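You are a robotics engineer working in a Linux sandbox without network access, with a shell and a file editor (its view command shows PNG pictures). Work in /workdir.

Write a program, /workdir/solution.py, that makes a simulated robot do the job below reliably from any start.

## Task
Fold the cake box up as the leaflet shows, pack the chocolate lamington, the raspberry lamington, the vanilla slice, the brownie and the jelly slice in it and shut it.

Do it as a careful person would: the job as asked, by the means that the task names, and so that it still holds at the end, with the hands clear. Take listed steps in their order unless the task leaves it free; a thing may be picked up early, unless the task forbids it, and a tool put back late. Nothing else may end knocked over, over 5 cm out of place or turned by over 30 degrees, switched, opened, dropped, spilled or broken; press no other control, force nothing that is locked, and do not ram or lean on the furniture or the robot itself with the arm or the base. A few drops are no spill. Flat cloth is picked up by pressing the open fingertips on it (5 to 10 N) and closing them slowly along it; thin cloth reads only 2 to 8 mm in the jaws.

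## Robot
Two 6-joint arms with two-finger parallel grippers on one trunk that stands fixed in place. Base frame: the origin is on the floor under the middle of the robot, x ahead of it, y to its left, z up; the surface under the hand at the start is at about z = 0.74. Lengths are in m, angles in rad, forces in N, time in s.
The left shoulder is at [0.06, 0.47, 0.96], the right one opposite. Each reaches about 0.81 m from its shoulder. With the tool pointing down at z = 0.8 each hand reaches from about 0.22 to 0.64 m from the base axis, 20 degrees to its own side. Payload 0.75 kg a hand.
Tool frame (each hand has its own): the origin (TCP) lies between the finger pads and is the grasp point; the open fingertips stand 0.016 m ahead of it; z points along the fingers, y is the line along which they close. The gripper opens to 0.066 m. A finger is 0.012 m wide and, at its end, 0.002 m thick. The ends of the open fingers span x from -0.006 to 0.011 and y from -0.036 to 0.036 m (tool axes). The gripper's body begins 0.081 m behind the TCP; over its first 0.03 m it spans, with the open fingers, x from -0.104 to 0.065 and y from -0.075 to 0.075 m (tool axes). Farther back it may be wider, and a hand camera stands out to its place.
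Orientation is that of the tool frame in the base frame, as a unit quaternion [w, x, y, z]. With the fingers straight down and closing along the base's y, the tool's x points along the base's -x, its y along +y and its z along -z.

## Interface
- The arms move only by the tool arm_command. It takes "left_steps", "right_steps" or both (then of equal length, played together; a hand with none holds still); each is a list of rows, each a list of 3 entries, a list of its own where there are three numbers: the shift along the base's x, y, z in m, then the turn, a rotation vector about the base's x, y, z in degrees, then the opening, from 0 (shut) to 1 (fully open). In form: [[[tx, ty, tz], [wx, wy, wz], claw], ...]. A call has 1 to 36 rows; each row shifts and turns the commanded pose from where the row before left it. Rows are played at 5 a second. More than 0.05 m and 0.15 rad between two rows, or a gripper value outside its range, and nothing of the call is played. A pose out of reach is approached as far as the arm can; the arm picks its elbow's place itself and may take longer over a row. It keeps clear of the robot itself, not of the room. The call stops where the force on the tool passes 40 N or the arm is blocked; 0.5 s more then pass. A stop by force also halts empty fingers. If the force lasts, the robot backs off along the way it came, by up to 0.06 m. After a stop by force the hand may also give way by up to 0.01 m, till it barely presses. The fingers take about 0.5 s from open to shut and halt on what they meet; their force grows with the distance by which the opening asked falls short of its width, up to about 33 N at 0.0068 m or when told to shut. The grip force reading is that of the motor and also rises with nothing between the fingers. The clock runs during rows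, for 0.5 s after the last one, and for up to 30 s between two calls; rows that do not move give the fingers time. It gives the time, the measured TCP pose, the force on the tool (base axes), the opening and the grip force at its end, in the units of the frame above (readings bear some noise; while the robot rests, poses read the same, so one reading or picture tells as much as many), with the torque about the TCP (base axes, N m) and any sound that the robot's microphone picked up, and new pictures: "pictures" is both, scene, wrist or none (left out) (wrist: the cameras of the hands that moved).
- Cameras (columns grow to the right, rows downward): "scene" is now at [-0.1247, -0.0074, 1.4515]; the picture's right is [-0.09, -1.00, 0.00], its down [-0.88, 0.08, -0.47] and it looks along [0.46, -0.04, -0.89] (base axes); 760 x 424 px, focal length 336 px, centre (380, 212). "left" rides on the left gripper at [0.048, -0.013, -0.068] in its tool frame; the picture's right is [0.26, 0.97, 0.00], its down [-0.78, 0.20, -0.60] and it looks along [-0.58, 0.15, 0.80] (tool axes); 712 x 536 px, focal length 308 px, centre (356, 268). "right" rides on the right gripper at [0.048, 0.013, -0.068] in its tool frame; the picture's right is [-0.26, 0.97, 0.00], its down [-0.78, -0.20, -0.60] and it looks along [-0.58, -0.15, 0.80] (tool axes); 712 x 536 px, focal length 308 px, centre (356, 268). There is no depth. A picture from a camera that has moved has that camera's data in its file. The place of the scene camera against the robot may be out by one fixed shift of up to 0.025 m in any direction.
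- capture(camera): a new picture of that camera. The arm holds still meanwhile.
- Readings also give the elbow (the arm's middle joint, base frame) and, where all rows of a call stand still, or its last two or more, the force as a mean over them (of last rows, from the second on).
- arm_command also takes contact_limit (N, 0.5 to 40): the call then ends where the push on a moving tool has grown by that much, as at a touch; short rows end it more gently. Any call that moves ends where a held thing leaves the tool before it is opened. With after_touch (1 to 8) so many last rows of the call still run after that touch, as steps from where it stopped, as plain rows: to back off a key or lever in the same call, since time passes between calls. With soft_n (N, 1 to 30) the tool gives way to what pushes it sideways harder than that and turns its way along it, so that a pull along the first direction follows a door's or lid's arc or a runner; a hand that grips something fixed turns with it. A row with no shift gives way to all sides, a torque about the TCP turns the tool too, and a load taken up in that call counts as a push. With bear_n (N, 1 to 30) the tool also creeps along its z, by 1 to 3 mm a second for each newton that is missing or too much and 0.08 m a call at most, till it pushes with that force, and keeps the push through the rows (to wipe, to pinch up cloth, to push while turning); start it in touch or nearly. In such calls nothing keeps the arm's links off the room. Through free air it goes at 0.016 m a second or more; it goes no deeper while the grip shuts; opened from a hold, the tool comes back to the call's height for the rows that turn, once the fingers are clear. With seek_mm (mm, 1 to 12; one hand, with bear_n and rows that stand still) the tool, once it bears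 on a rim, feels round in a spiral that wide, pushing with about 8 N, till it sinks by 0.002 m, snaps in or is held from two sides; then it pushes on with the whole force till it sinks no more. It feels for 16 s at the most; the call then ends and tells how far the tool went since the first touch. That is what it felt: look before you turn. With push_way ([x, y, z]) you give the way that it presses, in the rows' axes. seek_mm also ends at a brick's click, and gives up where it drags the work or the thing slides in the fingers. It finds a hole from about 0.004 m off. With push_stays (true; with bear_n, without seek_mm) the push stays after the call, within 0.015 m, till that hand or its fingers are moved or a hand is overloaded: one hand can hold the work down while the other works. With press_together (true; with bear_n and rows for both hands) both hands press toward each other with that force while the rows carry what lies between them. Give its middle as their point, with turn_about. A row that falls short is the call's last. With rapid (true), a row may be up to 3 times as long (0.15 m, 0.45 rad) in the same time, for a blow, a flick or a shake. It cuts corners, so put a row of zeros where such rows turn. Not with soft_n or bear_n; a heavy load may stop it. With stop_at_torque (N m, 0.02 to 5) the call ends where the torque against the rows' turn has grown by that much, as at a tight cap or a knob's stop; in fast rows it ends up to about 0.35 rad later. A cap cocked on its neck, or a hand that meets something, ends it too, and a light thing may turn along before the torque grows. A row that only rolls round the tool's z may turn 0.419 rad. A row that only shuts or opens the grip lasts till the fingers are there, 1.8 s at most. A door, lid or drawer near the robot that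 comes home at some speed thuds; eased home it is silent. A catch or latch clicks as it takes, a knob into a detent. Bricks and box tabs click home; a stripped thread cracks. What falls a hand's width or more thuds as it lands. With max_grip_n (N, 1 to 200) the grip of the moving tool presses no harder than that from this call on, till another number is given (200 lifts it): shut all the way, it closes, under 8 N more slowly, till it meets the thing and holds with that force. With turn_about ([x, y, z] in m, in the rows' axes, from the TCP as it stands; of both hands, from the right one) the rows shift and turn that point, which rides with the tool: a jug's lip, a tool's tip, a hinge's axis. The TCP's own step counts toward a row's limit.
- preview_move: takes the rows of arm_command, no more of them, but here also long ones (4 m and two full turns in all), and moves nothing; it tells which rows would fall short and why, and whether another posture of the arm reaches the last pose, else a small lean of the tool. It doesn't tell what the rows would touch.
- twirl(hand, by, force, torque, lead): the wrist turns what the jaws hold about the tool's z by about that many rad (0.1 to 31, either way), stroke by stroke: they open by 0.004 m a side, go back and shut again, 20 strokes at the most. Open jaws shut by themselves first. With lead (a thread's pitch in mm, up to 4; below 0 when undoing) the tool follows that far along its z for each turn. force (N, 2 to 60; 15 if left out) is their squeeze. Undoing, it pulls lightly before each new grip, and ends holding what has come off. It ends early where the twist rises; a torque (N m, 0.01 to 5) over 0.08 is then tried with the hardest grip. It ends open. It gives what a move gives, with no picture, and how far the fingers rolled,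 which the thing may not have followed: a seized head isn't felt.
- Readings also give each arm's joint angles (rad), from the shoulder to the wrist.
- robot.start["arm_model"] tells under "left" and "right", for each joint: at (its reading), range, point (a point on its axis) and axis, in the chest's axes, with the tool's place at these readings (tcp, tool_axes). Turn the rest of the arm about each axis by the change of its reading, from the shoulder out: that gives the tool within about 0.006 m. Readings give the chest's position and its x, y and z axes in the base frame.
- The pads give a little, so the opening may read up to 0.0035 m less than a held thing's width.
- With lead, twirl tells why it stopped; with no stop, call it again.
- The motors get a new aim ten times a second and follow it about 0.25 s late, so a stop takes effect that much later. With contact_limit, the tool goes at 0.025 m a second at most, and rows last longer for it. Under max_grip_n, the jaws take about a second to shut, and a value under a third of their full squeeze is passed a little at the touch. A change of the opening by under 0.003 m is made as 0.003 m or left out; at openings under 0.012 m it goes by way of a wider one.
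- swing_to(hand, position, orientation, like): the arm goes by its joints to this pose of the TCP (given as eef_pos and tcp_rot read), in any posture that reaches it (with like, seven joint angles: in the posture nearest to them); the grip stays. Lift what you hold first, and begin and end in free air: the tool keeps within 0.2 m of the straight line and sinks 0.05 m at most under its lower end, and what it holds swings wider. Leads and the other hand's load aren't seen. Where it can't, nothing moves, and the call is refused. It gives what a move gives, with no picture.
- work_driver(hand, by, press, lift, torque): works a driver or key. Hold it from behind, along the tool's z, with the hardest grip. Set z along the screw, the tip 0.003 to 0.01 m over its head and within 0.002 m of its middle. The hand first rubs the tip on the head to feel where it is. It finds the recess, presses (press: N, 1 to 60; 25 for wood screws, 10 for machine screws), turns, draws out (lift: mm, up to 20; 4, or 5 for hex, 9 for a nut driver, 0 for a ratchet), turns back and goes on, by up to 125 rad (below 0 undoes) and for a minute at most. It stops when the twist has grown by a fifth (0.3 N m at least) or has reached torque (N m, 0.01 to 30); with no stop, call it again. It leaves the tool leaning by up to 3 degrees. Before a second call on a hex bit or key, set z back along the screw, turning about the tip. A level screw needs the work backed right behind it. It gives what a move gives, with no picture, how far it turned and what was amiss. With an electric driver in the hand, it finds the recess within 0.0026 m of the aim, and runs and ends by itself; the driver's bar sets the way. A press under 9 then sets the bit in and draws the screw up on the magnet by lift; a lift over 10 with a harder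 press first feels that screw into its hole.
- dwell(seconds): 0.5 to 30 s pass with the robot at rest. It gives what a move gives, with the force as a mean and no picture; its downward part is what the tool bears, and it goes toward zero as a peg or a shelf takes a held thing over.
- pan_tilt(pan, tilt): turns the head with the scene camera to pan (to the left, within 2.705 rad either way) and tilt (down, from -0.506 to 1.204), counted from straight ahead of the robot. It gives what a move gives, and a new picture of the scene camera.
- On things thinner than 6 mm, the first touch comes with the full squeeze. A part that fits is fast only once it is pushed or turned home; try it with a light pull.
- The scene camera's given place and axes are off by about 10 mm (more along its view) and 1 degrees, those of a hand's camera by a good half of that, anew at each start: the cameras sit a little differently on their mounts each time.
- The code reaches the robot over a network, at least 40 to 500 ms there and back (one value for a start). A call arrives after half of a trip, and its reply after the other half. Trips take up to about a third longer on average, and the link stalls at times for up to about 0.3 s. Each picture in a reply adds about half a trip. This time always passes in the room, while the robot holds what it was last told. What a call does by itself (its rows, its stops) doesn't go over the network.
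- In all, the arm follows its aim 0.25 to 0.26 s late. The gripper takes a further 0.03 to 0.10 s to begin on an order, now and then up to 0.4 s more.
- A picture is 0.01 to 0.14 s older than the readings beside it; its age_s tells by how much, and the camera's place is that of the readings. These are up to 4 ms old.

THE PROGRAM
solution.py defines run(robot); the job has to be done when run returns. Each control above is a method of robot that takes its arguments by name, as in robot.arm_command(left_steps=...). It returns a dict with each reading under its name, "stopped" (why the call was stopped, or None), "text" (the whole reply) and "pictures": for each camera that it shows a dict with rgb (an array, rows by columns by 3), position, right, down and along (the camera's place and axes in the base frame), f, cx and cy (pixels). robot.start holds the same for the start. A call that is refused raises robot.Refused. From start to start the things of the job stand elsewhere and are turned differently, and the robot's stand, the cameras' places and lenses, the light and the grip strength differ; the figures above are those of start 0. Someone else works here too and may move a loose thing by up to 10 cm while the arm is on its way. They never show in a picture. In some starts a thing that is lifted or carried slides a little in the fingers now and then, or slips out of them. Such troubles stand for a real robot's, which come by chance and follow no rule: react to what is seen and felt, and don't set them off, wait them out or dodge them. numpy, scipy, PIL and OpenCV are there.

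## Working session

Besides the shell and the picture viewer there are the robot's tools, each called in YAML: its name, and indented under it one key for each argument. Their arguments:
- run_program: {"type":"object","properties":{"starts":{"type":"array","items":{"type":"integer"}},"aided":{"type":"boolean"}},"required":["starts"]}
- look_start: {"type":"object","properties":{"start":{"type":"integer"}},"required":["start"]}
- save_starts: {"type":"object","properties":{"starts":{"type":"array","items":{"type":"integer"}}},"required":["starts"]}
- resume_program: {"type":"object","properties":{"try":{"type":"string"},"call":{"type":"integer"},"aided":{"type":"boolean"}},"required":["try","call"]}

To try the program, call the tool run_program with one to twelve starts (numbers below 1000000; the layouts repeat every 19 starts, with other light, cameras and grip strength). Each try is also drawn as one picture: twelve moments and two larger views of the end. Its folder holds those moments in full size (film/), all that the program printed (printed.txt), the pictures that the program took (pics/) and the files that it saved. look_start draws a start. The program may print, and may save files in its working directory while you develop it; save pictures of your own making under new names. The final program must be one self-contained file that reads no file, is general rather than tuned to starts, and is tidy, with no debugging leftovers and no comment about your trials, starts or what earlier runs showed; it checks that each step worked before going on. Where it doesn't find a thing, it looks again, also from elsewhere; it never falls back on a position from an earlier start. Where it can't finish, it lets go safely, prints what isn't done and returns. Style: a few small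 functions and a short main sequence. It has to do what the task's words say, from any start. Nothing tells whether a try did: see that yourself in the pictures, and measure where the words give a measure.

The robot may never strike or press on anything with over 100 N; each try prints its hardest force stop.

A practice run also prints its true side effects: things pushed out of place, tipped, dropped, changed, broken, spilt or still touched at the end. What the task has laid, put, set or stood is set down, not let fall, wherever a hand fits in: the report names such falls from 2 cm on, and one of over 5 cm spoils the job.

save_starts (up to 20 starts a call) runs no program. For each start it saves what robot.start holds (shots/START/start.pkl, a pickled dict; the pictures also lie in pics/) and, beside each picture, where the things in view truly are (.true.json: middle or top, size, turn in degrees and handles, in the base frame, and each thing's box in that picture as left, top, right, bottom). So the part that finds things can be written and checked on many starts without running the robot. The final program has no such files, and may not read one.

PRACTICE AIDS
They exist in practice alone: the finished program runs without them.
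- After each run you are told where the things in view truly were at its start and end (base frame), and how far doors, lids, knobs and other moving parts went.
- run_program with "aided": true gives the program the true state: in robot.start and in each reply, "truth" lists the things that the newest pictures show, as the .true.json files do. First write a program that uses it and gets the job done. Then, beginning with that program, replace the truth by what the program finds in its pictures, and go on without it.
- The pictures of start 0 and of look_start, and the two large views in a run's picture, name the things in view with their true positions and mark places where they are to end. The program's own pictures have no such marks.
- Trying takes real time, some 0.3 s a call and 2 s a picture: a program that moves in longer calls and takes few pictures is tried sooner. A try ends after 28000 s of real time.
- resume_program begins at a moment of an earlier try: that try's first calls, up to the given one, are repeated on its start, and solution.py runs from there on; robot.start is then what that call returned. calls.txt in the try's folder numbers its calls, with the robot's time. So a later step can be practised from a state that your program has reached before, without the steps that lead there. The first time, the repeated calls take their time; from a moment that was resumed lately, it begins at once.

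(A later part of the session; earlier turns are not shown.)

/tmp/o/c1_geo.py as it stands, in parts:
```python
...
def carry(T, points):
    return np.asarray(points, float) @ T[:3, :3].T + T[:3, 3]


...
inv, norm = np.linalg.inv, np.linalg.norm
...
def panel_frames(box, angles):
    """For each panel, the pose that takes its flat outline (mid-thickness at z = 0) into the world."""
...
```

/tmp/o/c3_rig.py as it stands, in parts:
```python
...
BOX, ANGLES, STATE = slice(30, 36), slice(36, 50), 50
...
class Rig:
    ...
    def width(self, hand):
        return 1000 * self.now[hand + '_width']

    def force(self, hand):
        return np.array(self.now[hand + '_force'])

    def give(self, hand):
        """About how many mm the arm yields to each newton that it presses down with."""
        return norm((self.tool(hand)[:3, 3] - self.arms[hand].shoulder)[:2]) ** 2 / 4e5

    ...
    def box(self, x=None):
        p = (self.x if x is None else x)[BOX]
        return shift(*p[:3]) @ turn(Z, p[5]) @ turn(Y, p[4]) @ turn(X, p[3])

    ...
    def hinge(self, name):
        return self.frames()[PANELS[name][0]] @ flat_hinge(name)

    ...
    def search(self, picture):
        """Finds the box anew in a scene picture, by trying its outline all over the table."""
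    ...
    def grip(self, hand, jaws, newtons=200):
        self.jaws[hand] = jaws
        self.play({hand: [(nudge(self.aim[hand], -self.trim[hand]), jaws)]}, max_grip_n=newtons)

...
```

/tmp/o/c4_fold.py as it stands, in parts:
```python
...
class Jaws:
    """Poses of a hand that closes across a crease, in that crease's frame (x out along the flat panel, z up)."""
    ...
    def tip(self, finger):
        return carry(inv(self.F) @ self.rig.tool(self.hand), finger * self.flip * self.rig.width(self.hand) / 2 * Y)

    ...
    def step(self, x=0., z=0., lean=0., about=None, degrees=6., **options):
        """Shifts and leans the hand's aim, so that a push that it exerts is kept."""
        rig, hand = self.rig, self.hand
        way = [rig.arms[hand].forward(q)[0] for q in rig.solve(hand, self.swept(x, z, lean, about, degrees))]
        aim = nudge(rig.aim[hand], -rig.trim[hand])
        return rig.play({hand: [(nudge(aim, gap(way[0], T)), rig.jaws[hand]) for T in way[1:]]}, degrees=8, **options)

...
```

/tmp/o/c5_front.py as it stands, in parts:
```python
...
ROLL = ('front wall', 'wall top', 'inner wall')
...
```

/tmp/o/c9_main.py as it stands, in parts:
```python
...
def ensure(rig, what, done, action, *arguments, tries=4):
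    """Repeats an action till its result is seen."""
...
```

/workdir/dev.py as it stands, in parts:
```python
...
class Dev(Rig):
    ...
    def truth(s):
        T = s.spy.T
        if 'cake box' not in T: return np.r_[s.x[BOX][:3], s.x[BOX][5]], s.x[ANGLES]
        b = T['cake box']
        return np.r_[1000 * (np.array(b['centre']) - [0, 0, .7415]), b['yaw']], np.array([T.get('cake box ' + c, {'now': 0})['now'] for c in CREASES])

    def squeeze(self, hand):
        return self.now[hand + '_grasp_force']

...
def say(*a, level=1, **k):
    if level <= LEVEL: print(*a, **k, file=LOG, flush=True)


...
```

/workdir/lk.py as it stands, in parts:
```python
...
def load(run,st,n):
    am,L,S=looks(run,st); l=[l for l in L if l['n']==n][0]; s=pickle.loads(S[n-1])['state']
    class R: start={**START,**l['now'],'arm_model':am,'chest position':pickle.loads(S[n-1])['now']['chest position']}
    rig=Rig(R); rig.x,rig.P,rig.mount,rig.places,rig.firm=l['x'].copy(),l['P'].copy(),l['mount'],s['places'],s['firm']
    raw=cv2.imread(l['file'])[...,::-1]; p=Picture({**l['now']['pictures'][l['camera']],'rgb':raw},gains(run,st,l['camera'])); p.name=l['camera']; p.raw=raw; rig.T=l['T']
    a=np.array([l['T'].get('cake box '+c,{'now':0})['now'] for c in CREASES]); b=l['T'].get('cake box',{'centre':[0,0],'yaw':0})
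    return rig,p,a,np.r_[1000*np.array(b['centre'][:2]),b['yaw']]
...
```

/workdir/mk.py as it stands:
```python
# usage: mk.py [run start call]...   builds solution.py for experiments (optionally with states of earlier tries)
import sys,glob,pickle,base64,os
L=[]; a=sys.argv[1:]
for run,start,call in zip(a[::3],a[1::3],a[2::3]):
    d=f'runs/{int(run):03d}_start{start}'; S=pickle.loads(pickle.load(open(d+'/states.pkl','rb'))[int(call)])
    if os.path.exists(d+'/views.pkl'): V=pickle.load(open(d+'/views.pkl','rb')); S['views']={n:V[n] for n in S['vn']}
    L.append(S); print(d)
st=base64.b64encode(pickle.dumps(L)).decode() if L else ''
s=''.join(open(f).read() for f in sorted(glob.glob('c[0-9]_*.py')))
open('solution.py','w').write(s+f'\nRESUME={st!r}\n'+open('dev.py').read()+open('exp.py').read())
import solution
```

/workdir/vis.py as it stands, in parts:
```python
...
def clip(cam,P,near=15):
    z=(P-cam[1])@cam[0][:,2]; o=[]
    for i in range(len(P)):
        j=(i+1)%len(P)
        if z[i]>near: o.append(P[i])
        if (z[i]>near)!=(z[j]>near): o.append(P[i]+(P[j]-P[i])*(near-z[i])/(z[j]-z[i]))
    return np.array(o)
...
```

```bash
cd /workdir; cat w7.py; grep -n "inner wall\|wall top\|front wall" c1_geo.py
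```

```text
from lk import *
import re
def tab(run,st,a,b):
    S=pickle.load(open(f'runs/{run:03d}_start{st}/states.pkl','rb')); am=looks(run,st)[0]; out=[]
    for n in range(a,b+1):
        if n not in S: continue
        s=pickle.loads(S[n]); T=s['T']; A=np.array([T.get('cake box '+c,{'now':0})['now'] for c in CREASES])
        class R: start={**START,**s['now']}
        rig=Rig(R); rig.x=s['state']['x']; h=Jaws(rig,lambda: rig.hinge('front wall'),camera_side=(-1,0,0))
        p=carry(panel_frames(np.eye(4),A)['inner wall'],(50,-208.7,0)); L=inv(rig.box())@rig.tool('left')
        out.append(f"{n}:WT{A[7]:.0f} z{p[2]:.1f} L{h.lean():.1f} h{L[2,3]:.1f} yaw{heading(L[:3,1]*np.sign(L[1,1]))-90-T['cake box']['yaw']+rig.x[BOX][5]:.0f} w{rig.width('left'):.0f} T{h.torque():.2f}")
    print(st,' | '.join(out))
run=int(sys.argv[1])
for st in map(int,sys.argv[2:]):
    t=open(f'runs/{run:03d}_start{st}/log.txt').read(); m=re.search(r'rock\s+\[(\d+)\]',t)
    if m: n=int(m[1]); tab(run,st,n-1,n+2)
98:    'front wall': ('base', (0, -96.5), -90, rectangle(-91.5, 91.5, -149.5, -96.5)),
99:    'wall top': ('front wall', (0, -149.5), -90, rectangle(-88.5, 88.5, -156.5, -149.5)),
100:    'inner wall': ('wall top', (0, -156.5), -90, INNER + mirrored(INNER)),
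```

```bash
cd /workdir; cat > exp.py <<'E'
def trial(rig):
    hand = Jaws(rig, lambda: rig.hinge('front wall'), camera_side=(-1, 0, 0))
    ensure(rig, 'the front wall is not locked', lambda: rig.firm, lock_front); print('DONE')
E
python3 w7.py 77 38 49 55 1024 1037 1042 1052 1062 1064 1072 1096 | cut -c1-330;  python3 mk.py 80 2029 286
```

```text
38 284:WT72 z4.5 L-2.0 h15.2 yaw-1 w9 T0.08 | 285:WT80 z3.4 L-10.9 h14.4 yaw-1 w12 T1.55 | 286:WT80 z3.6 L-11.1 h13.7 yaw-1 w26 T0.04 | 287:WT80 z3.6 L-0.3 h23.3 yaw-1 w26 T-0.09
49 260:WT69 z4.7 L-2.4 h14.9 yaw-0 w9 T0.38 | 261:WT80 z3.4 L-10.8 h14.1 yaw-1 w11 T1.60 | 262:WT80 z3.6 L-11.1 h13.5 yaw-1 w26 T0.04 | 263:WT80 z3.6 L-0.4 h21.1 yaw-1 w26 T-0.06
55 310:WT72 z4.4 L-1.6 h17.0 yaw0 w8 T0.11 | 311:WT78 z3.7 L-11.4 h16.2 yaw0 w12 T1.11 | 312:WT79 z3.5 L-17.1 h15.6 yaw0 w16 T1.30 | 313:WT79 z3.7 L-17.0 h11.4 yaw1 w30 T0.04
1024 345:WT72 z4.5 L-1.8 h20.7 yaw-0 w8 T0.20 | 346:WT76 z3.9 L-11.3 h20.0 yaw-0 w11 T1.31 | 347:WT78 z3.7 L-16.9 h19.6 yaw-0 w15 T1.46 | 348:WT79 z3.6 L-22.1 h20.3 yaw-1 w18 T1.67
1037 279:WT72 z4.5 L-2.2 h16.3 yaw-0 w8 T-0.00 | 280:WT78 z3.7 L-10.7 h15.5 yaw-2 w11 T1.54 | 281:WT80 z3.5 L-17.0 h14.9 yaw-1 w16 T1.66 | 282:WT80 z3.6 L-17.3 h14.5 yaw0 w30 T0.03
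1042 309:WT72 z4.5 L-2.7 h15.3 yaw0 w8 T0.18 | 310:WT80 z3.5 L-10.6 h14.8 yaw-0 w11 T1.70 | 311:WT80 z3.6 L-10.9 h13.2 yaw0 w25 T0.05 | 312:WT80 z3.6 L-0.6 h21.5 yaw0 w25 T-0.07
1052 300:WT72 z4.5 L-2.3 h16.9 yaw0 w8 T-0.04 | 301:WT80 z3.5 L-10.6 h16.4 yaw-1 w11 T1.39 | 302:WT80 z3.6 L-10.8 h14.5 yaw0 w26 T0.07 | 303:WT80 z3.6 L-0.7 h24.1 yaw0 w26 T-0.10
1062 303:WT72 z4.5 L-1.6 h16.6 yaw-1 w8 T0.21 | 304:WT80 z3.4 L-10.9 h15.5 yaw-2 w12 T1.59 | 305:WT80 z3.6 L-11.0 h15.5 yaw-2 w25 T0.06 | 306:WT80 z3.6 L-0.4 h20.7 yaw-2 w25 T-0.14
1064 341:WT71 z4.5 L-2.2 h13.6 yaw1 w9 T0.17 | 342:WT75 z4.1 L-10.5 h13.4 yaw1 w11 T1.33 | 343:WT77 z3.8 L-17.4 h13.1 yaw0 w17 T1.35 | 344:WT78 z3.7 L-21.9 h14.4 yaw0 w20 T1.49
1072 259:WT71 z4.5 L-1.8 h22.0 yaw-0 w9 T0.12 | 260:WT80 z3.5 L-11.6 h21.2 yaw-0 w12 T1.26 | 261:WT80 z3.6 L-11.2 h21.1 yaw-0 w26 T-0.01 | 262:WT80 z3.6 L-0.6 h25.4 yaw-0 w26 T-0.13
1096 283:WT71 z4.5 L-1.6 h11.6 yaw1 w8 T-0.01 | 284:WT80 z3.5 L-10.8 h10.9 yaw1 w12 T1.82 | 285:WT79 z3.7 L-11.1 h9.5 yaw1 w26 T0.02 | 286:WT79 z3.7 L0.5 h18.6 yaw1 w26 T-0.02
runs/080_start2029
```

```bash
cd /workdir; cat > exp.py <<'E'
def show(rig, hand, tag):
    A = rig.truth()[1]; p = carry(panel_frames(np.eye(4), A)['inner wall'], (50, -208.7, 0)); b = rig.truth()[0]
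    t = carry(inv(rig.box()) @ hand.F, hand.tip(-1)); d = carry(inv(rig.box()), b[:3])
    say(f"{tag} [{rig.spy.n}] FW{A[6]:.1f} WT{A[7]:.1f} IW{A[8]:.1f} tab y{p[1]:.1f} z{p[2]:.1f} L{hand.lean():.1f} tip y{t[1]-d[1]:.1f} z{t[2]:.1f} w{rig.width('left'):.1f} g{rig.squeeze('left'):.0f} F{rig.force('left')[2]:.0f} bz{b[2]:.1f} yaw{b[3]-rig.x[BOX][5]:.1f} {'CLICK' * rig.clicked}")
def trial(rig):
    hand = Jaws(rig, lambda: rig.hinge('front wall'), camera_side=(-1, 0, 0))
    show(rig, hand, 'start'); rig.grip('left', 0); show(rig, hand, 'grip')
    for lean in (-6, -11, -17, -22, -26):
        hand.step(z=np.clip(9 - rig.force('left')[2], -3, 3) * -rig.give('left'), lean=lean - hand.lean(), degrees=3); show(rig, hand, 'lean')
    for i in range(3):
        rig.grip('left', rig.width('left') + 6); show(rig, hand, 'ease'); rig.grip('left', 0); show(rig, hand, 'shut')
    for i in range(4):
        hand.step(z=-3); show(rig, hand, 'down')
E
python3 mk.py 80 2029 290
```

```text
runs/080_start2029
```

resume_program:
  try: "080_start2029"
  call: 290
  aided: true

```text
start 2029: the program ran to its end; ended at 655 s after 16 calls; force stops 0; side effects: slice box is still touched; slice box front is still touched; slice box inner is still touched; picture: runs/082_start2029/film.png
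truly, at the start (base frame, m): cake box middle [0.375, 0.157, 0.741], turned 17.0 degrees; chocolate lamington middle [0.523, -0.331, 0.764], turned 12.0 degrees; cake box inside top [0.375, 0.159, 0.743], turned 17.0 degrees; raspberry lamington middle [0.599, -0.315, 0.764], turned 12.0 degrees; vanilla slice middle [0.506, -0.247, 0.763], turned 12.0 degrees; brownie middle [0.581, -0.231, 0.762], turned 12.0 degrees; jelly slice middle [0.51, -0.155, 0.763], turned 12.0 degrees; cake box front wall middle [0.412, 0.039, 0.741], turned to -0.0 degrees (shut 90.0, open 0.0); cake box left front ear middle [0.299, 0.005, 0.741], turned to -0.0 degrees (shut 90.0, open 0.0); cake box wall top middle [0.421, 0.011, 0.741], turned to -0.0 degrees (shut 90.0, open 0.0); cake box left side middle [0.262, 0.122, 0.741], turned to 0.0 degrees (shut 90.0, open 0.0); cake box inner wall middle [0.43, -0.017, 0.741], turned to -0.0 degrees (shut 90.0, open 0.0); cake board middle [0.543, -0.24, 0.745], turned 12.0 degrees; cake box right front ear middle [0.524, 0.075, 0.741], turned to -0.0 degrees (shut 90.0, open 0.0); cake box right side middle [0.488, 0.192, 0.741], turned to 0.0 degrees (shut 90.0, open 0.0); cake box back wall middle [0.338, 0.275, 0.741], turned to -0.0 degrees (shut 90.0, open 0.0)
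truly, at the end (base frame, m): cake box middle [0.395, 0.375, 0.741], turned 3.0 degrees; chocolate lamington middle [0.523, -0.331, 0.764], turned 12.0 degrees; cake box inside top [0.395, 0.376, 0.743], turned 3.0 degrees; raspberry lamington middle [0.599, -0.315, 0.764], turned 12.0 degrees; vanilla slice middle [0.506, -0.247, 0.763], turned 12.0 degrees; brownie middle [0.581, -0.231, 0.762], turned 12.0 degrees; jelly slice middle [0.51, -0.155, 0.763], turned 12.0 degrees; cake box front wall middle [0.401, 0.279, 0.768], turned to 90.5 degrees (shut 90.0, open 0.0); cake box inner wall middle [0.4, 0.285, 0.772], turned to 118.1 degrees (shut 90.0, open 0.0); cake box wall top middle [0.401, 0.282, 0.796], turned to 61.5 degrees (shut 90.0, open 0.0); cake box right front ear middle [0.464, 0.285, 0.769], turned to 90.0 degrees (shut 90.0, open 0.0); cake box left front ear middle [0.338, 0.278, 0.769], turned to 90.0 degrees (shut 90.0, open 0.0); cake box right side middle [0.488, 0.38, 0.768], turned to 88.0 degrees (shut 90.0, open 0.0); cake box left side middle [0.303, 0.37, 0.768], turned to 88.0 degrees (shut 90.0, open 0.0); cake box back wall middle [0.388, 0.498, 0.741], turned to 0.0 degrees (shut 90.0, open 0.0); cake box right back ear middle [0.481, 0.502, 0.768], turned to -1.0 degrees (shut 90.0, open 0.0)
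truly, parts that move: cake box front wall turns from 90 (shut) to 0 (open) degrees: -0 at the start, -0.1 to 92.6 on the way, 90.5 at the end; cake box left front ear turns from 90 (shut) to 0 (open) degrees: -0 at the start, -13 to 134.4 on the way, 90 at the end; cake box wall top turns from 90 (shut) to 0 (open) degrees: -0 at the start, -0 to 73 on the way, 61.5 at the end; cake box left side turns from 90 (shut) to 0 (open) degrees: 0 at the start, -0.1 to 140 on the way, 88 at the end; cake box inner wall turns from 90 (shut) to 0 (open) degrees: -0 at the start, -0 to 118.1 on the way, 118.1 at the end; cake box right front ear turns from 90 (shut) to 0 (open) degrees: -0 at the start, -10.6 to 132 on the way, 90 at the end; cake box right side turns from 90 (shut) to 0 (open) degrees: 0 at the start, -0.1 to 138.9 on the way, 88 at the end; cake box back wall turns from 90 (shut) to 0 (open) degrees: -0 at the start, -3.6 to 1.3 on the way, 0 at the end
20:23:26
RS=88 LS=88 RFE=90 LFE=90 FW=90 WT=62 IW=118 real 44 cpu 1 calls 306
```

```bash
cd /workdir; cat $(ls -d runs/* | sort | tail -1)/log.txt | cut -c1-300
```

```text
start [290] FW89.9 WT70.1 IW108.7 tab y-88.8 z4.7 L-1.6 tip y-87.6 z11.0 w10.2 g2 F1 bz-0.5 yaw0.8 
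grip [291] FW90.1 WT71.1 IW109.1 tab y-90.1 z4.6 L-1.1 tip y-88.1 z11.0 w8.3 g22 F1 bz0.5 yaw0.8 
lean [292] FW90.4 WT71.6 IW108.6 tab y-90.0 z4.5 L-5.9 tip y-88.4 z10.2 w9.0 g22 F5 bz-0.5 yaw0.8 
lean [293] FW90.5 WT72.2 IW107.9 tab y-89.9 z4.4 L-11.1 tip y-89.2 z9.1 w12.2 g22 F4 bz0.5 yaw0.8 
lean [294] FW90.5 WT72.8 IW107.3 tab y-89.9 z4.3 L-17.2 tip y-88.9 z7.1 w17.3 g22 F5 bz0.5 yaw-0.2 
lean [295] FW90.5 WT73.0 IW107.1 tab y-89.9 z4.3 L-22.1 tip y-88.6 z7.7 w21.1 g22 F6 bz1.5 yaw0.8 
lean [296] FW90.5 WT73.0 IW107.2 tab y-90.0 z4.3 L-26.2 tip y-89.4 z8.0 w23.7 g22 F8 bz2.5 yaw0.8 
ease [297] FW89.9 WT64.5 IW110.0 tab y-85.2 z5.6 L-26.1 tip y-84.1 z6.3 w29.4 g3 F0 bz0.5 yaw0.8 
shut [298] FW90.5 WT65.1 IW114.7 tab y-89.9 z5.2 L-26.0 tip y-88.5 z7.6 w23.7 g22 F3 bz1.5 yaw0.8 
ease [299] FW89.9 WT61.8 IW112.4 tab y-85.1 z5.9 L-26.3 tip y-84.7 z6.6 w29.1 g3 F0 bz1.5 yaw-0.2 
shut [300] FW90.5 WT62.7 IW117.0 tab y-90.0 z5.5 L-25.9 tip y-89.4 z7.3 w23.4 g22 F4 bz1.5 yaw-0.2 
ease [301] FW90.0 WT60.2 IW114.9 tab y-86.0 z6.0 L-26.1 tip y-85.4 z6.4 w28.2 g3 F-0 bz1.5 yaw-0.2 
shut [302] FW90.5 WT61.6 IW118.0 tab y-89.9 z5.6 L-26.2 tip y-89.5 z7.7 w23.4 g22 F4 bz1.5 yaw-0.2 
down [303] FW90.5 WT61.6 IW118.0 tab y-89.9 z5.6 L-26.2 tip y-89.8 z4.0 w24.0 g22 F8 bz-0.5 yaw-0.2 
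down [304] FW90.5 WT61.5 IW118.1 tab y-89.9 z5.6 L-26.3 tip y-89.8 z3.9 w24.0 g22 F17 bz-0.5 yaw-0.2 
down [305] FW90.5 WT61.5 IW118.1 tab y-89.9 z5.6 L-26.5 tip y-89.9 z3.7 w24.3 g22 F25 bz-0.5 yaw-0.2 
down [306] FW90.5 WT61.5 IW118.1 tab y-89.9 z5.6 L-26.7 tip y-90.2 z3.6 w24.3 g22 F27 bz-0.5 yaw-0.2 
```

```bash
cd /workdir; cat > w9.py <<'E'
from lk import *
def tab(run,st):
    d=f'runs/{run:03d}_start{st}'; t=open(d+'/log.txt').read(); m=re.search(r'lock\s+\[(\d+)\]',t); r=re.search(r'rock\s+\[(\d+)\]',t); c=re.search(r'top\s+\[(\d+)\]',t)
    if not (m and r): return
    S=pickle.load(open(d+'/states.pkl','rb'))
    def A(n):
        T=pickle.loads(S[n])['T']; return [round(T.get('cake box '+c,{'now':0})['now']) for c in ROLL]
    n0,n1=int(m[1]),int(r[1]); g=pickle.loads(S[n1])['now']['left_grasp_force']
    print(st,f'g{g:.0f} leans',len(re.findall('rock  ',t)),'crease',max(A(n)[1] for n in range(int(c[1]),n0) if n in S),'roll',' '.join('%d/%d'%tuple(A(n)[1:]) for n in range(n0+7,n1+1) if n in S))
for run in (77,70):
  for d in sorted(glob.glob(f'runs/{run:03d}_start*')): tab(run,int(d.split('start')[1]))
E
python3 w9.py; grep -n "def set_after" -A8 c1_geo.py
```

```text
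1024 g33 leans 4 crease 67 roll 55/31 60/23 64/32 66/24 71/33 76/43 86/42 89/53 91/71 88/76 87/77 85/71 72/109 76/104
1030 g26 leans 4 crease 68 roll 40/2 40/2 39/2 39/2 38/2 38/2 38/2 38/2 38/2 38/2 38/2 64/7
1037 g32 leans 2 crease 69 roll 58/31 63/24 67/34 64/24 75/32 86/35 94/36 96/46 97/63 96/64 96/64 95/60 84/81 86/72 72/108 78/103
1042 g33 leans 1 crease 69 roll 59/33 63/25 71/36 70/26 74/35 90/36 96/39 97/52 97/63 96/64 95/65 95/62 84/80 82/78 72/108 80/101
1052 g27 leans 1 crease 66 roll 53/36 56/23 65/40 62/30 64/47 76/49 88/48 94/54 96/63 95/66 94/66 94/62 87/77 86/71 77/91 80/83 72/108 80/101
1062 g33 leans 1 crease 68 roll 53/38 58/24 65/42 63/30 72/42 80/48 88/54 92/54 95/65 94/68 93/69 90/65 74/96 78/86 72/109 80/100
1064 g24 leans 4 crease 68 roll 59/22 63/18 57/31 62/24 61/32 57/40 51/50 66/61 78/65 80/66 82/82 78/91 78/91 76/87 71/109 75/105
1072 g32 leans 1 crease 72 roll 58/29 62/22 70/27 71/21 74/29 83/33 93/32 97/43 97/63 96/64 96/64 91/64 84/81 85/72 78/90 80/81 71/109 80/101
1096 g32 leans 1 crease 69 roll 60/32 59/20 71/35 68/25 70/38 80/40 91/39 88/57 92/70 92/70 84/82 83/83 84/78 71/109 80/101
38 g33 leans 1 crease 72 roll 54/36 60/22 68/38 65/26 71/39 82/40 91/39 87/59 94/66 94/67 93/68 93/66 82/83 84/75 72/108 80/100
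49 g33 leans 1 crease 68 roll 52/39 58/25 62/45 60/31 65/49 78/48 88/51 93/56 96/65 95/65 95/66 92/66 69/111 80/100
55 g27 leans 2 crease 69 roll 56/34 61/27 60/37 65/29 72/37 81/42 90/43 95/48 95/66 94/68 93/69 90/73 89/74 85/72 71/103 70/108 72/108 78/102
13 g33 leans 1 crease 68 roll 55/39 57/25 68/42 64/31 72/44 84/46 88/57 89/57 94/68 86/78 85/80 88/73 72/108 78/102
2 g21 leans 1 crease 69 roll 53/39 59/30 50/53 58/37 62/54 72/57 79/60 83/67 87/78 78/91 77/92 75/89 72/108 75/105
39 g33 leans 1 crease 70 roll 55/36 60/26 67/40 65/28 74/39 87/39 96/45 96/49 96/64 92/70 92/70 91/64 76/92 75/87 72/108 78/102
42 g33 leans 1 crease 67 roll 58/27 62/21 68/30 70/23 76/30 91/31 97/40 97/48 96/64 95/65 93/68 88/75 88/76 91/70 72/108 80/101
43 g25 leans 1 crease 74 roll 66/25 64/15 77/26 71/17 80/26 89/29 87/43 96/48 97/63 97/63 96/64 96/64 96/62 87/77 88/72 79/89 82/81 69/109 80/101
44 g21 leans 1 crease 71 roll 56/33 60/21 67/36 65/25 61/48 73/48 83/50 86/61 92/70 92/70 91/72 90/72 90/68 80/88 78/85 72/108 78/102
45 g28 leans 1 crease 67 roll 55/34 60/27 52/50 57/33 62/49 69/56 74/62 82/65 85/75 72/108 74/106 74/107 75/105
46 g33 leans 1 crease 72 roll 54/37 60/26 66/39 64/26 75/37 85/38 94/40 97/48 96/64 96/64 96/65 93/60 88/75 89/70 81/85 84/76 72/109 78/102
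49 g33 leans 1 crease 69 roll 50/41 56/32 41/59 51/46 60/54 64/68 65/81 70/80 70/95 70/108 71/109 74/107
54 g26 leans 1 crease 72 roll 51/40 57/26 68/43 65/30 70/42 81/44 90/47 88/61 92/70 89/74 88/75 88/71 78/90 80/81 72/109 78/102
55 g27 leans 1 crease 73 roll 61/28 66/21 72/28 72/21 78/28 87/30 94/31 97/44 97/48 97/63 96/64 96/65 86/69 76/93 79/86 72/108 80/101
148:def set_after(angle, hold=0.):
149-    """Where a crease comes to rest after it was bent to this angle and held for so many seconds."""
150-    return np.maximum(0., (.6 + .003 * hold) * (angle - 15))
```

```bash
cd /workdir && cp exp_full.py exp.py && cat exp.py && cat c5_front.py && ls runs | tail -30
```

```text
def cakes(rig):
    b = rig.truth()[0]; B = inv(shift(*b[:3]) @ turn(Z, b[3]))
    for n in SLOTS:
        t = rig.spy.T.get(n)
        if t: say('\n   ', n[:5], carry(B, 1000 * (np.array(t['centre']) - [0, 0, .74])), round(t['yaw'] - b[3]), 'est err', rig.places[n][:2, 3] - 1000 * np.array(t['centre'][:2]), end='')
    say()

def trial(rig):
    if not RESUME: begin(rig)
    if not rig.firm: fold_sides(rig); fold_front(rig)
    if 'brownie' not in rig.places: fold_back(rig)
    fill(rig); cakes(rig); close(rig); print('DONE')


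# ---------------------------------------------------------------- the front and the back

def fold_ear(rig, ear, end=138, hold=20):
    """Works the jaws like a compass: one fingertip pins the box down, the other sweeps the ear in."""
    sx, sy = np.sign(PANELS[ear][1])

    def at(angle, flip, push=0., off=0., up=0.):
        """The sweeping tip stands at this angle from the ear's flat place."""
        r, z = np.interp(angle, (0, 130, 150), (28, 31, 31)), np.interp(angle, (30, 80, 130), (8, 12, 27))
        pin, tip = (carry(rig.box(), (sx * (91.5 + off - v), sy * (93 + u), z + up))
                    for u, v, z in ((12, 63, 3), (r * cos(angle), r * sin(angle), z)))
        y = flip * (tip - pin) / norm(tip - pin)
        x = np.cross(Z, y) / norm(y[:2])
        lean = turn(Y, -flip * sx * sy * np.interp(angle, (90, 130), (24, 8)))
        return pose(np.c_[x, y, np.cross(x, y)], (pin + tip) / 2 + Z) @ lean, min(66, norm(tip - pin)), -push * Z

    angles = np.linspace(-4, end, 14)
    flip, = arrange(rig, near(385, 350 - 20 * sy), ('left', {flip: [at(a, flip)[0] for a in angles[::4]] for flip in (1, -1)}))
    approach(rig, at(-4, flip, 0, 22, 80)[0])
    rig.settle('left', *at(-4, flip, 0, 22, 55)[:2], tolerance=2)
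    rig.settle('left', *at(-4, flip, 0, 10, 10)[:2], tries=1)
    rig.move('left', at(-4, flip, 0, 0, 6), at(-4, flip), mm=4)
    newtons = rig.press('left', *at(-4, flip)[:2], 22)
    say('ear', rig.st('left'), end='')
    for i in range(0, 14, 5):
        rig.move('left', *[at(a, flip, newtons) for a in angles[i:i + 5]])
        say(rig.st('left'), end='')
    rig.wait(hold)
    rig.move('left', *[at(a, flip, newtons / 2) for a in np.linspace(end, 48, 7)], at(48, flip, up=75))
    rig.judge(*[{ear: angle} for angle in (83, 70, 55, 38, 20, 0)])


def put_in_ear(rig, ear):
    """Folds a front ear, after folding its side again if that has sagged."""
    side = PANELS[ear][0]
    if rig.angle(side) < 73 and rig.angle(ear) < 25:
        put_up_side(rig, side)
    fold_ear(rig, ear)


def tip_over(rig, wall, end=87, hold=25, newtons=25):
    """Bends a flat wall up: holds the box by the top corner of a side and tips it over onto that wall."""
    sy = np.sign(PANELS[wall][1][1])
    corner = carry(inv(rig.hinge(wall)) @ rig.frames()['left side'], (-135.5, 85 * sy, 0))
    grasp = shift(*corner) @ turn(Y, -33) @ turn(Z, 180) @ DOWN

    def at(angle, push=0.):
        F = rig.hinge(wall)
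        return F @ turn(Y, angle) @ grasp, 0, push * (.25 * sin(3 * min(angle, 60)) * F[:3, 0] - Z)

    arrange(rig, near(400 - 10 * sy, 350 - 20 * sy), ('left', {0: [at(a)[0] for a in np.linspace(0, end, 5)]}))
    take(rig, inv(rig.box()) @ at(0)[0])
    say('tip', rig.st('left'), end='')
    rig.move('left', at(7), at(14))
    say(rig.st('left'), end='')
    push = rig.press('left', at(14)[0], 0, newtons)
    say(f'push {push:.0f}', rig.st('left'), end='')
    way = [at(a, push * np.interp(a, (35, 70), (1, .5))) for a in np.linspace(14, end, 13)]
    for i in range(0, 12, 3):
        rig.move('left', *way[i:i + 4], degrees=6)
        say(rig.st('left'), end='')
    rig.wait(hold)
    rig.move('left', *[at(a, 4 * a / end) for a in np.linspace(end, 0, 13)[1:]], degrees=8)
    say(rig.st('left'), end='')
    rig.grip('left', 30)
    rig.move('left', (rig.tool('left') @ shift(z=-60), 30), (rig.tool('left') @ shift(z=-80), 66))
    rig.judge(*[{wall: angle} for angle in ((50, 35, 18, 0) if sy < 0 else (26, 13, 0, 40))])


ROLL = ('front wall', 'wall top', 'inner wall')
LOCKED = {'front wall': 90, 'wall top': 79, 'inner wall': 101,
          'right side': 89, 'left side': 90, 'right front ear': 90, 'left front ear': 90}


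def crease_top(rig, low=44, end=-37, hold=20):
    """Takes the front wall's rim between the fingertips, with the inner wall deep in the jaws, and bends the wall top over."""
    hand = Jaws(rig, lambda: rig.hinge('front wall'), camera_side=(-1, 0, 0))

    def at(wall, lean, back=-2., push=0., jaws=0.):
        x, z = 53 * cos(wall) + back * sin(lean), 1.5 + 53 * sin(wall) + back * cos(lean)
        return *hand.at(x, z, lean, jaws), -push * Z

    start = rig.angle('front wall')
    arrange(rig, near(385, 370), ('left', {0: [at(start, 90 - start)[0], at(low, end)[0], hand.at(-72, 66, 8, finger=-1)[0]]}))
    approach(rig, at(start, 90 - start, 85)[0])
    start = rig.angle('front wall')
    rig.settle('left', *at(start, 90 - start, 66, jaws=30)[:2])
    rig.settle('left', *at(start, 90 - start, jaws=30)[:2])
    rig.grip('left', 0, 14)
    say('top', rig.st('left'), end='')
    for way in np.linspace((start, 90 - start, -2, 2), (low, end, 4, 5), 15).reshape(3, 5, 4):
        rig.move('left', *[at(*a) for a in way], degrees=7)
        say(rig.st('left'), end='')
    rig.wait(hold)
    rig.move('left', *[at(*a) for a in np.linspace((low, end, 4), (start, -10, 4), 7)[1:]], degrees=7)
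    say(rig.st('left'), end='')
    rig.grip('left', 40)
    hand.leave(80)
    rig.judge(*[dict(zip(ROLL, (start + 2, angle, 1))) for angle in (37, 20, 0, 52)])


def roll_over(rig, hand, slide=33):
    """Rolls the inner wall over the ears and down, with the other finger behind the front wall.

    The inner finger's back takes the wall's edge along, leaning over it so that the box is pressed to the table.
    It overshoots, so that in the end the box slides and the front wall stands up.
    """
    def rolling(slope):
        along, lean = np.interp(slope, (45, 90), (39, 45)), 14 * cos(slope)
        x, z = -7 - along * cos(slope) - 1.5 * sin(slope), 54.5 - along * sin(slope) + 1.5 * cos(slope)
        jaws = min(66, (1.5 + 12 * cos(slope) ** 2 - x) / cos(lean))
        return *hand.at(x - slide, z, lean, jaws, -1), 8 * (-Z * np.clip(1.6 - slope / 45, 0, 1) + (.3 - slope / 110) * ahead)

    def edge():
        return carry(inv(hand.F) @ rig.frames()['inner wall'], (0, -205.5, -1.5))[::2]

    approach(rig, hand.at(*edge() + (25, 24), -22, finger=-1)[0])
    ahead, first, level = rig.box()[:3, 1], np.r_[edge() + (13, -6), -22], np.array([-39 - slide, 66, 8])
    rig.settle('left', *hand.at(*first + [4, 0, 0], finger=-1))
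    say('lock', rig.st('left'), end='')
    for u in np.linspace(0, 1, 7)[1:]:
        shares = np.clip([u, 1.15 * u, 2 * u - 1], 0, 1)
        rig.move('left', (*hand.at(*first + shares * (level - first), finger=-1), 2 * ahead - 3 * Z), mm=6)
        say(rig.st('left'), end='')
    for slope in (6, -12, 12, -6, 15, 30, 45, 60, 75, 90):
        rig.move('left', rolling(slope), mm=5)
        say(rig.st('left'), end='')


def work_tabs(rig, hand):
    """Works the tabs along the floor by easing and shutting the jaws, and leans on them so that they dip into their slots.

    Lets go before the hand stands up again, which would lift them out. Gives where the inner wall is, if they got there.
    """
    rig.grip('left', 0)
    for _ in range(12):
        if not rig.clicked and rig.width('left') > 11.5:
            rig.grip('left', rig.width('left') + 6)
            rig.grip('left', 0)
            say(rig.st('left'), end='')
    arrived = 7 < rig.width('left') < 14
    for lean in (-11, -17, -22, -26):
        if not rig.clicked and rig.width('left') > 7:
            hand.step(z=np.clip(9 - rig.force('left')[2], -3, 3) * -rig.give('left'), lean=lean - hand.lean(), degrees=3)
            say('rock', rig.st('left'), end='')
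    wall = carry(hand.F, hand.tip(-1) + 1.5 * X) if arrived else None
    rig.grip('left', rig.width('left') + 14)
    rig.move('left', hand.at(hand.tip(0)[0], 18, 0, rig.jaws['left']))
    rig.grip('left', 66)
    hand.leave(65)
    return wall


def press_top(rig, wall):
    """Presses the tabs down into their slots, with both fingertips on the inner wall."""
    ways = [pose(rig.box()[:3, :3], (*wall[:2], 57)) @ turn(Z, yaw) @ DOWN for yaw in (90, -90)]
    goal = max(ways, key=lambda T: rig.margin('left', [T]))
    rig.travel('left', shift(z=30) @ goal, height=90)
    rig.settle('left', shift(z=7) @ goal, 66)
    for newtons in (24, 32):
        if not rig.clicked or newtons < 30:
            rig.press('left', goal, 66, newtons)
            rig.wait(1)
            say('press', rig.st('left'), end='')
    rig.move('left', (shift(z=40) @ goal, 66))


def lock_front(rig):
    hand, rest = Jaws(rig, lambda: rig.hinge('front wall'), camera_side=(-1, 0, 0)), [rig.angle(name) for name in ROLL]
    rolled_in = rig.angle('front wall') > 80 and rig.angle('inner wall') > 80
    if sum(rest) > 150 and not rolled_in:
        raise Failed('the front wall has sprung out of its slots')
    arrange(rig, near(385, 370), ('left', {0: [hand.at(*at, finger=-1)[0] for at in ((50, 100, -22), (-72, 66, 8), (-42, 10, 0))]}))
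    if rolled_in:
        take(rig, inv(rig.box()) @ hand.at(-7, 19)[0], 44)
    else:
        roll_over(rig, hand)
    wall = work_tabs(rig, hand)
    if wall is not None:
        press_top(rig, wall)
    rig.disturbed(15, 3, shift(*rig.box()[:3, 1] * 12 * (not rolled_in)))
    if rig.clicked:
        rig.firm = tuple(LOCKED)
        for name, angle in LOCKED.items():
            rig.expect(name, angle, .7)
        rig.judge({})
    else:
        if wall is None:
            rig.search(rig.capture('scene'))
        rig.judge(*[dict(zip(ROLL, angles)) for angles in ((55, 52, 57), (90, 72, 107), (70, 60, 80), (55, 45, 30), rest)])


def square(rig, side):
    """Pinches a side that has sagged outward upright again."""
    x = 93 * np.sign(PANELS[side][1][0])
    take(rig, max((shift(x, 0, 34) @ turn(Z, yaw) @ DOWN for yaw in (90, -90)), key=lambda T: rig.margin('left', [rig.box() @ T])), 44)
    rig.move('left', (rig.tool('left'), 30), (shift(z=60) @ rig.tool('left'), 30))
    rig.judge({side: 84})
070_start55
076_start49
077_start1024
077_start1030
077_start1037
077_start1042
077_start1052
077_start1062
077_start1064
077_start1072
077_start1096
077_start38
077_start49
077_start55
078_start1030
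079_start1030
080_start2015
080_start2016
080_start2017
080_start2018
080_start2019
080_start2020
080_start2023
080_start2024
080_start2026
080_start2028
080_start2029
080_start2032
081_start2018
082_start2029
```

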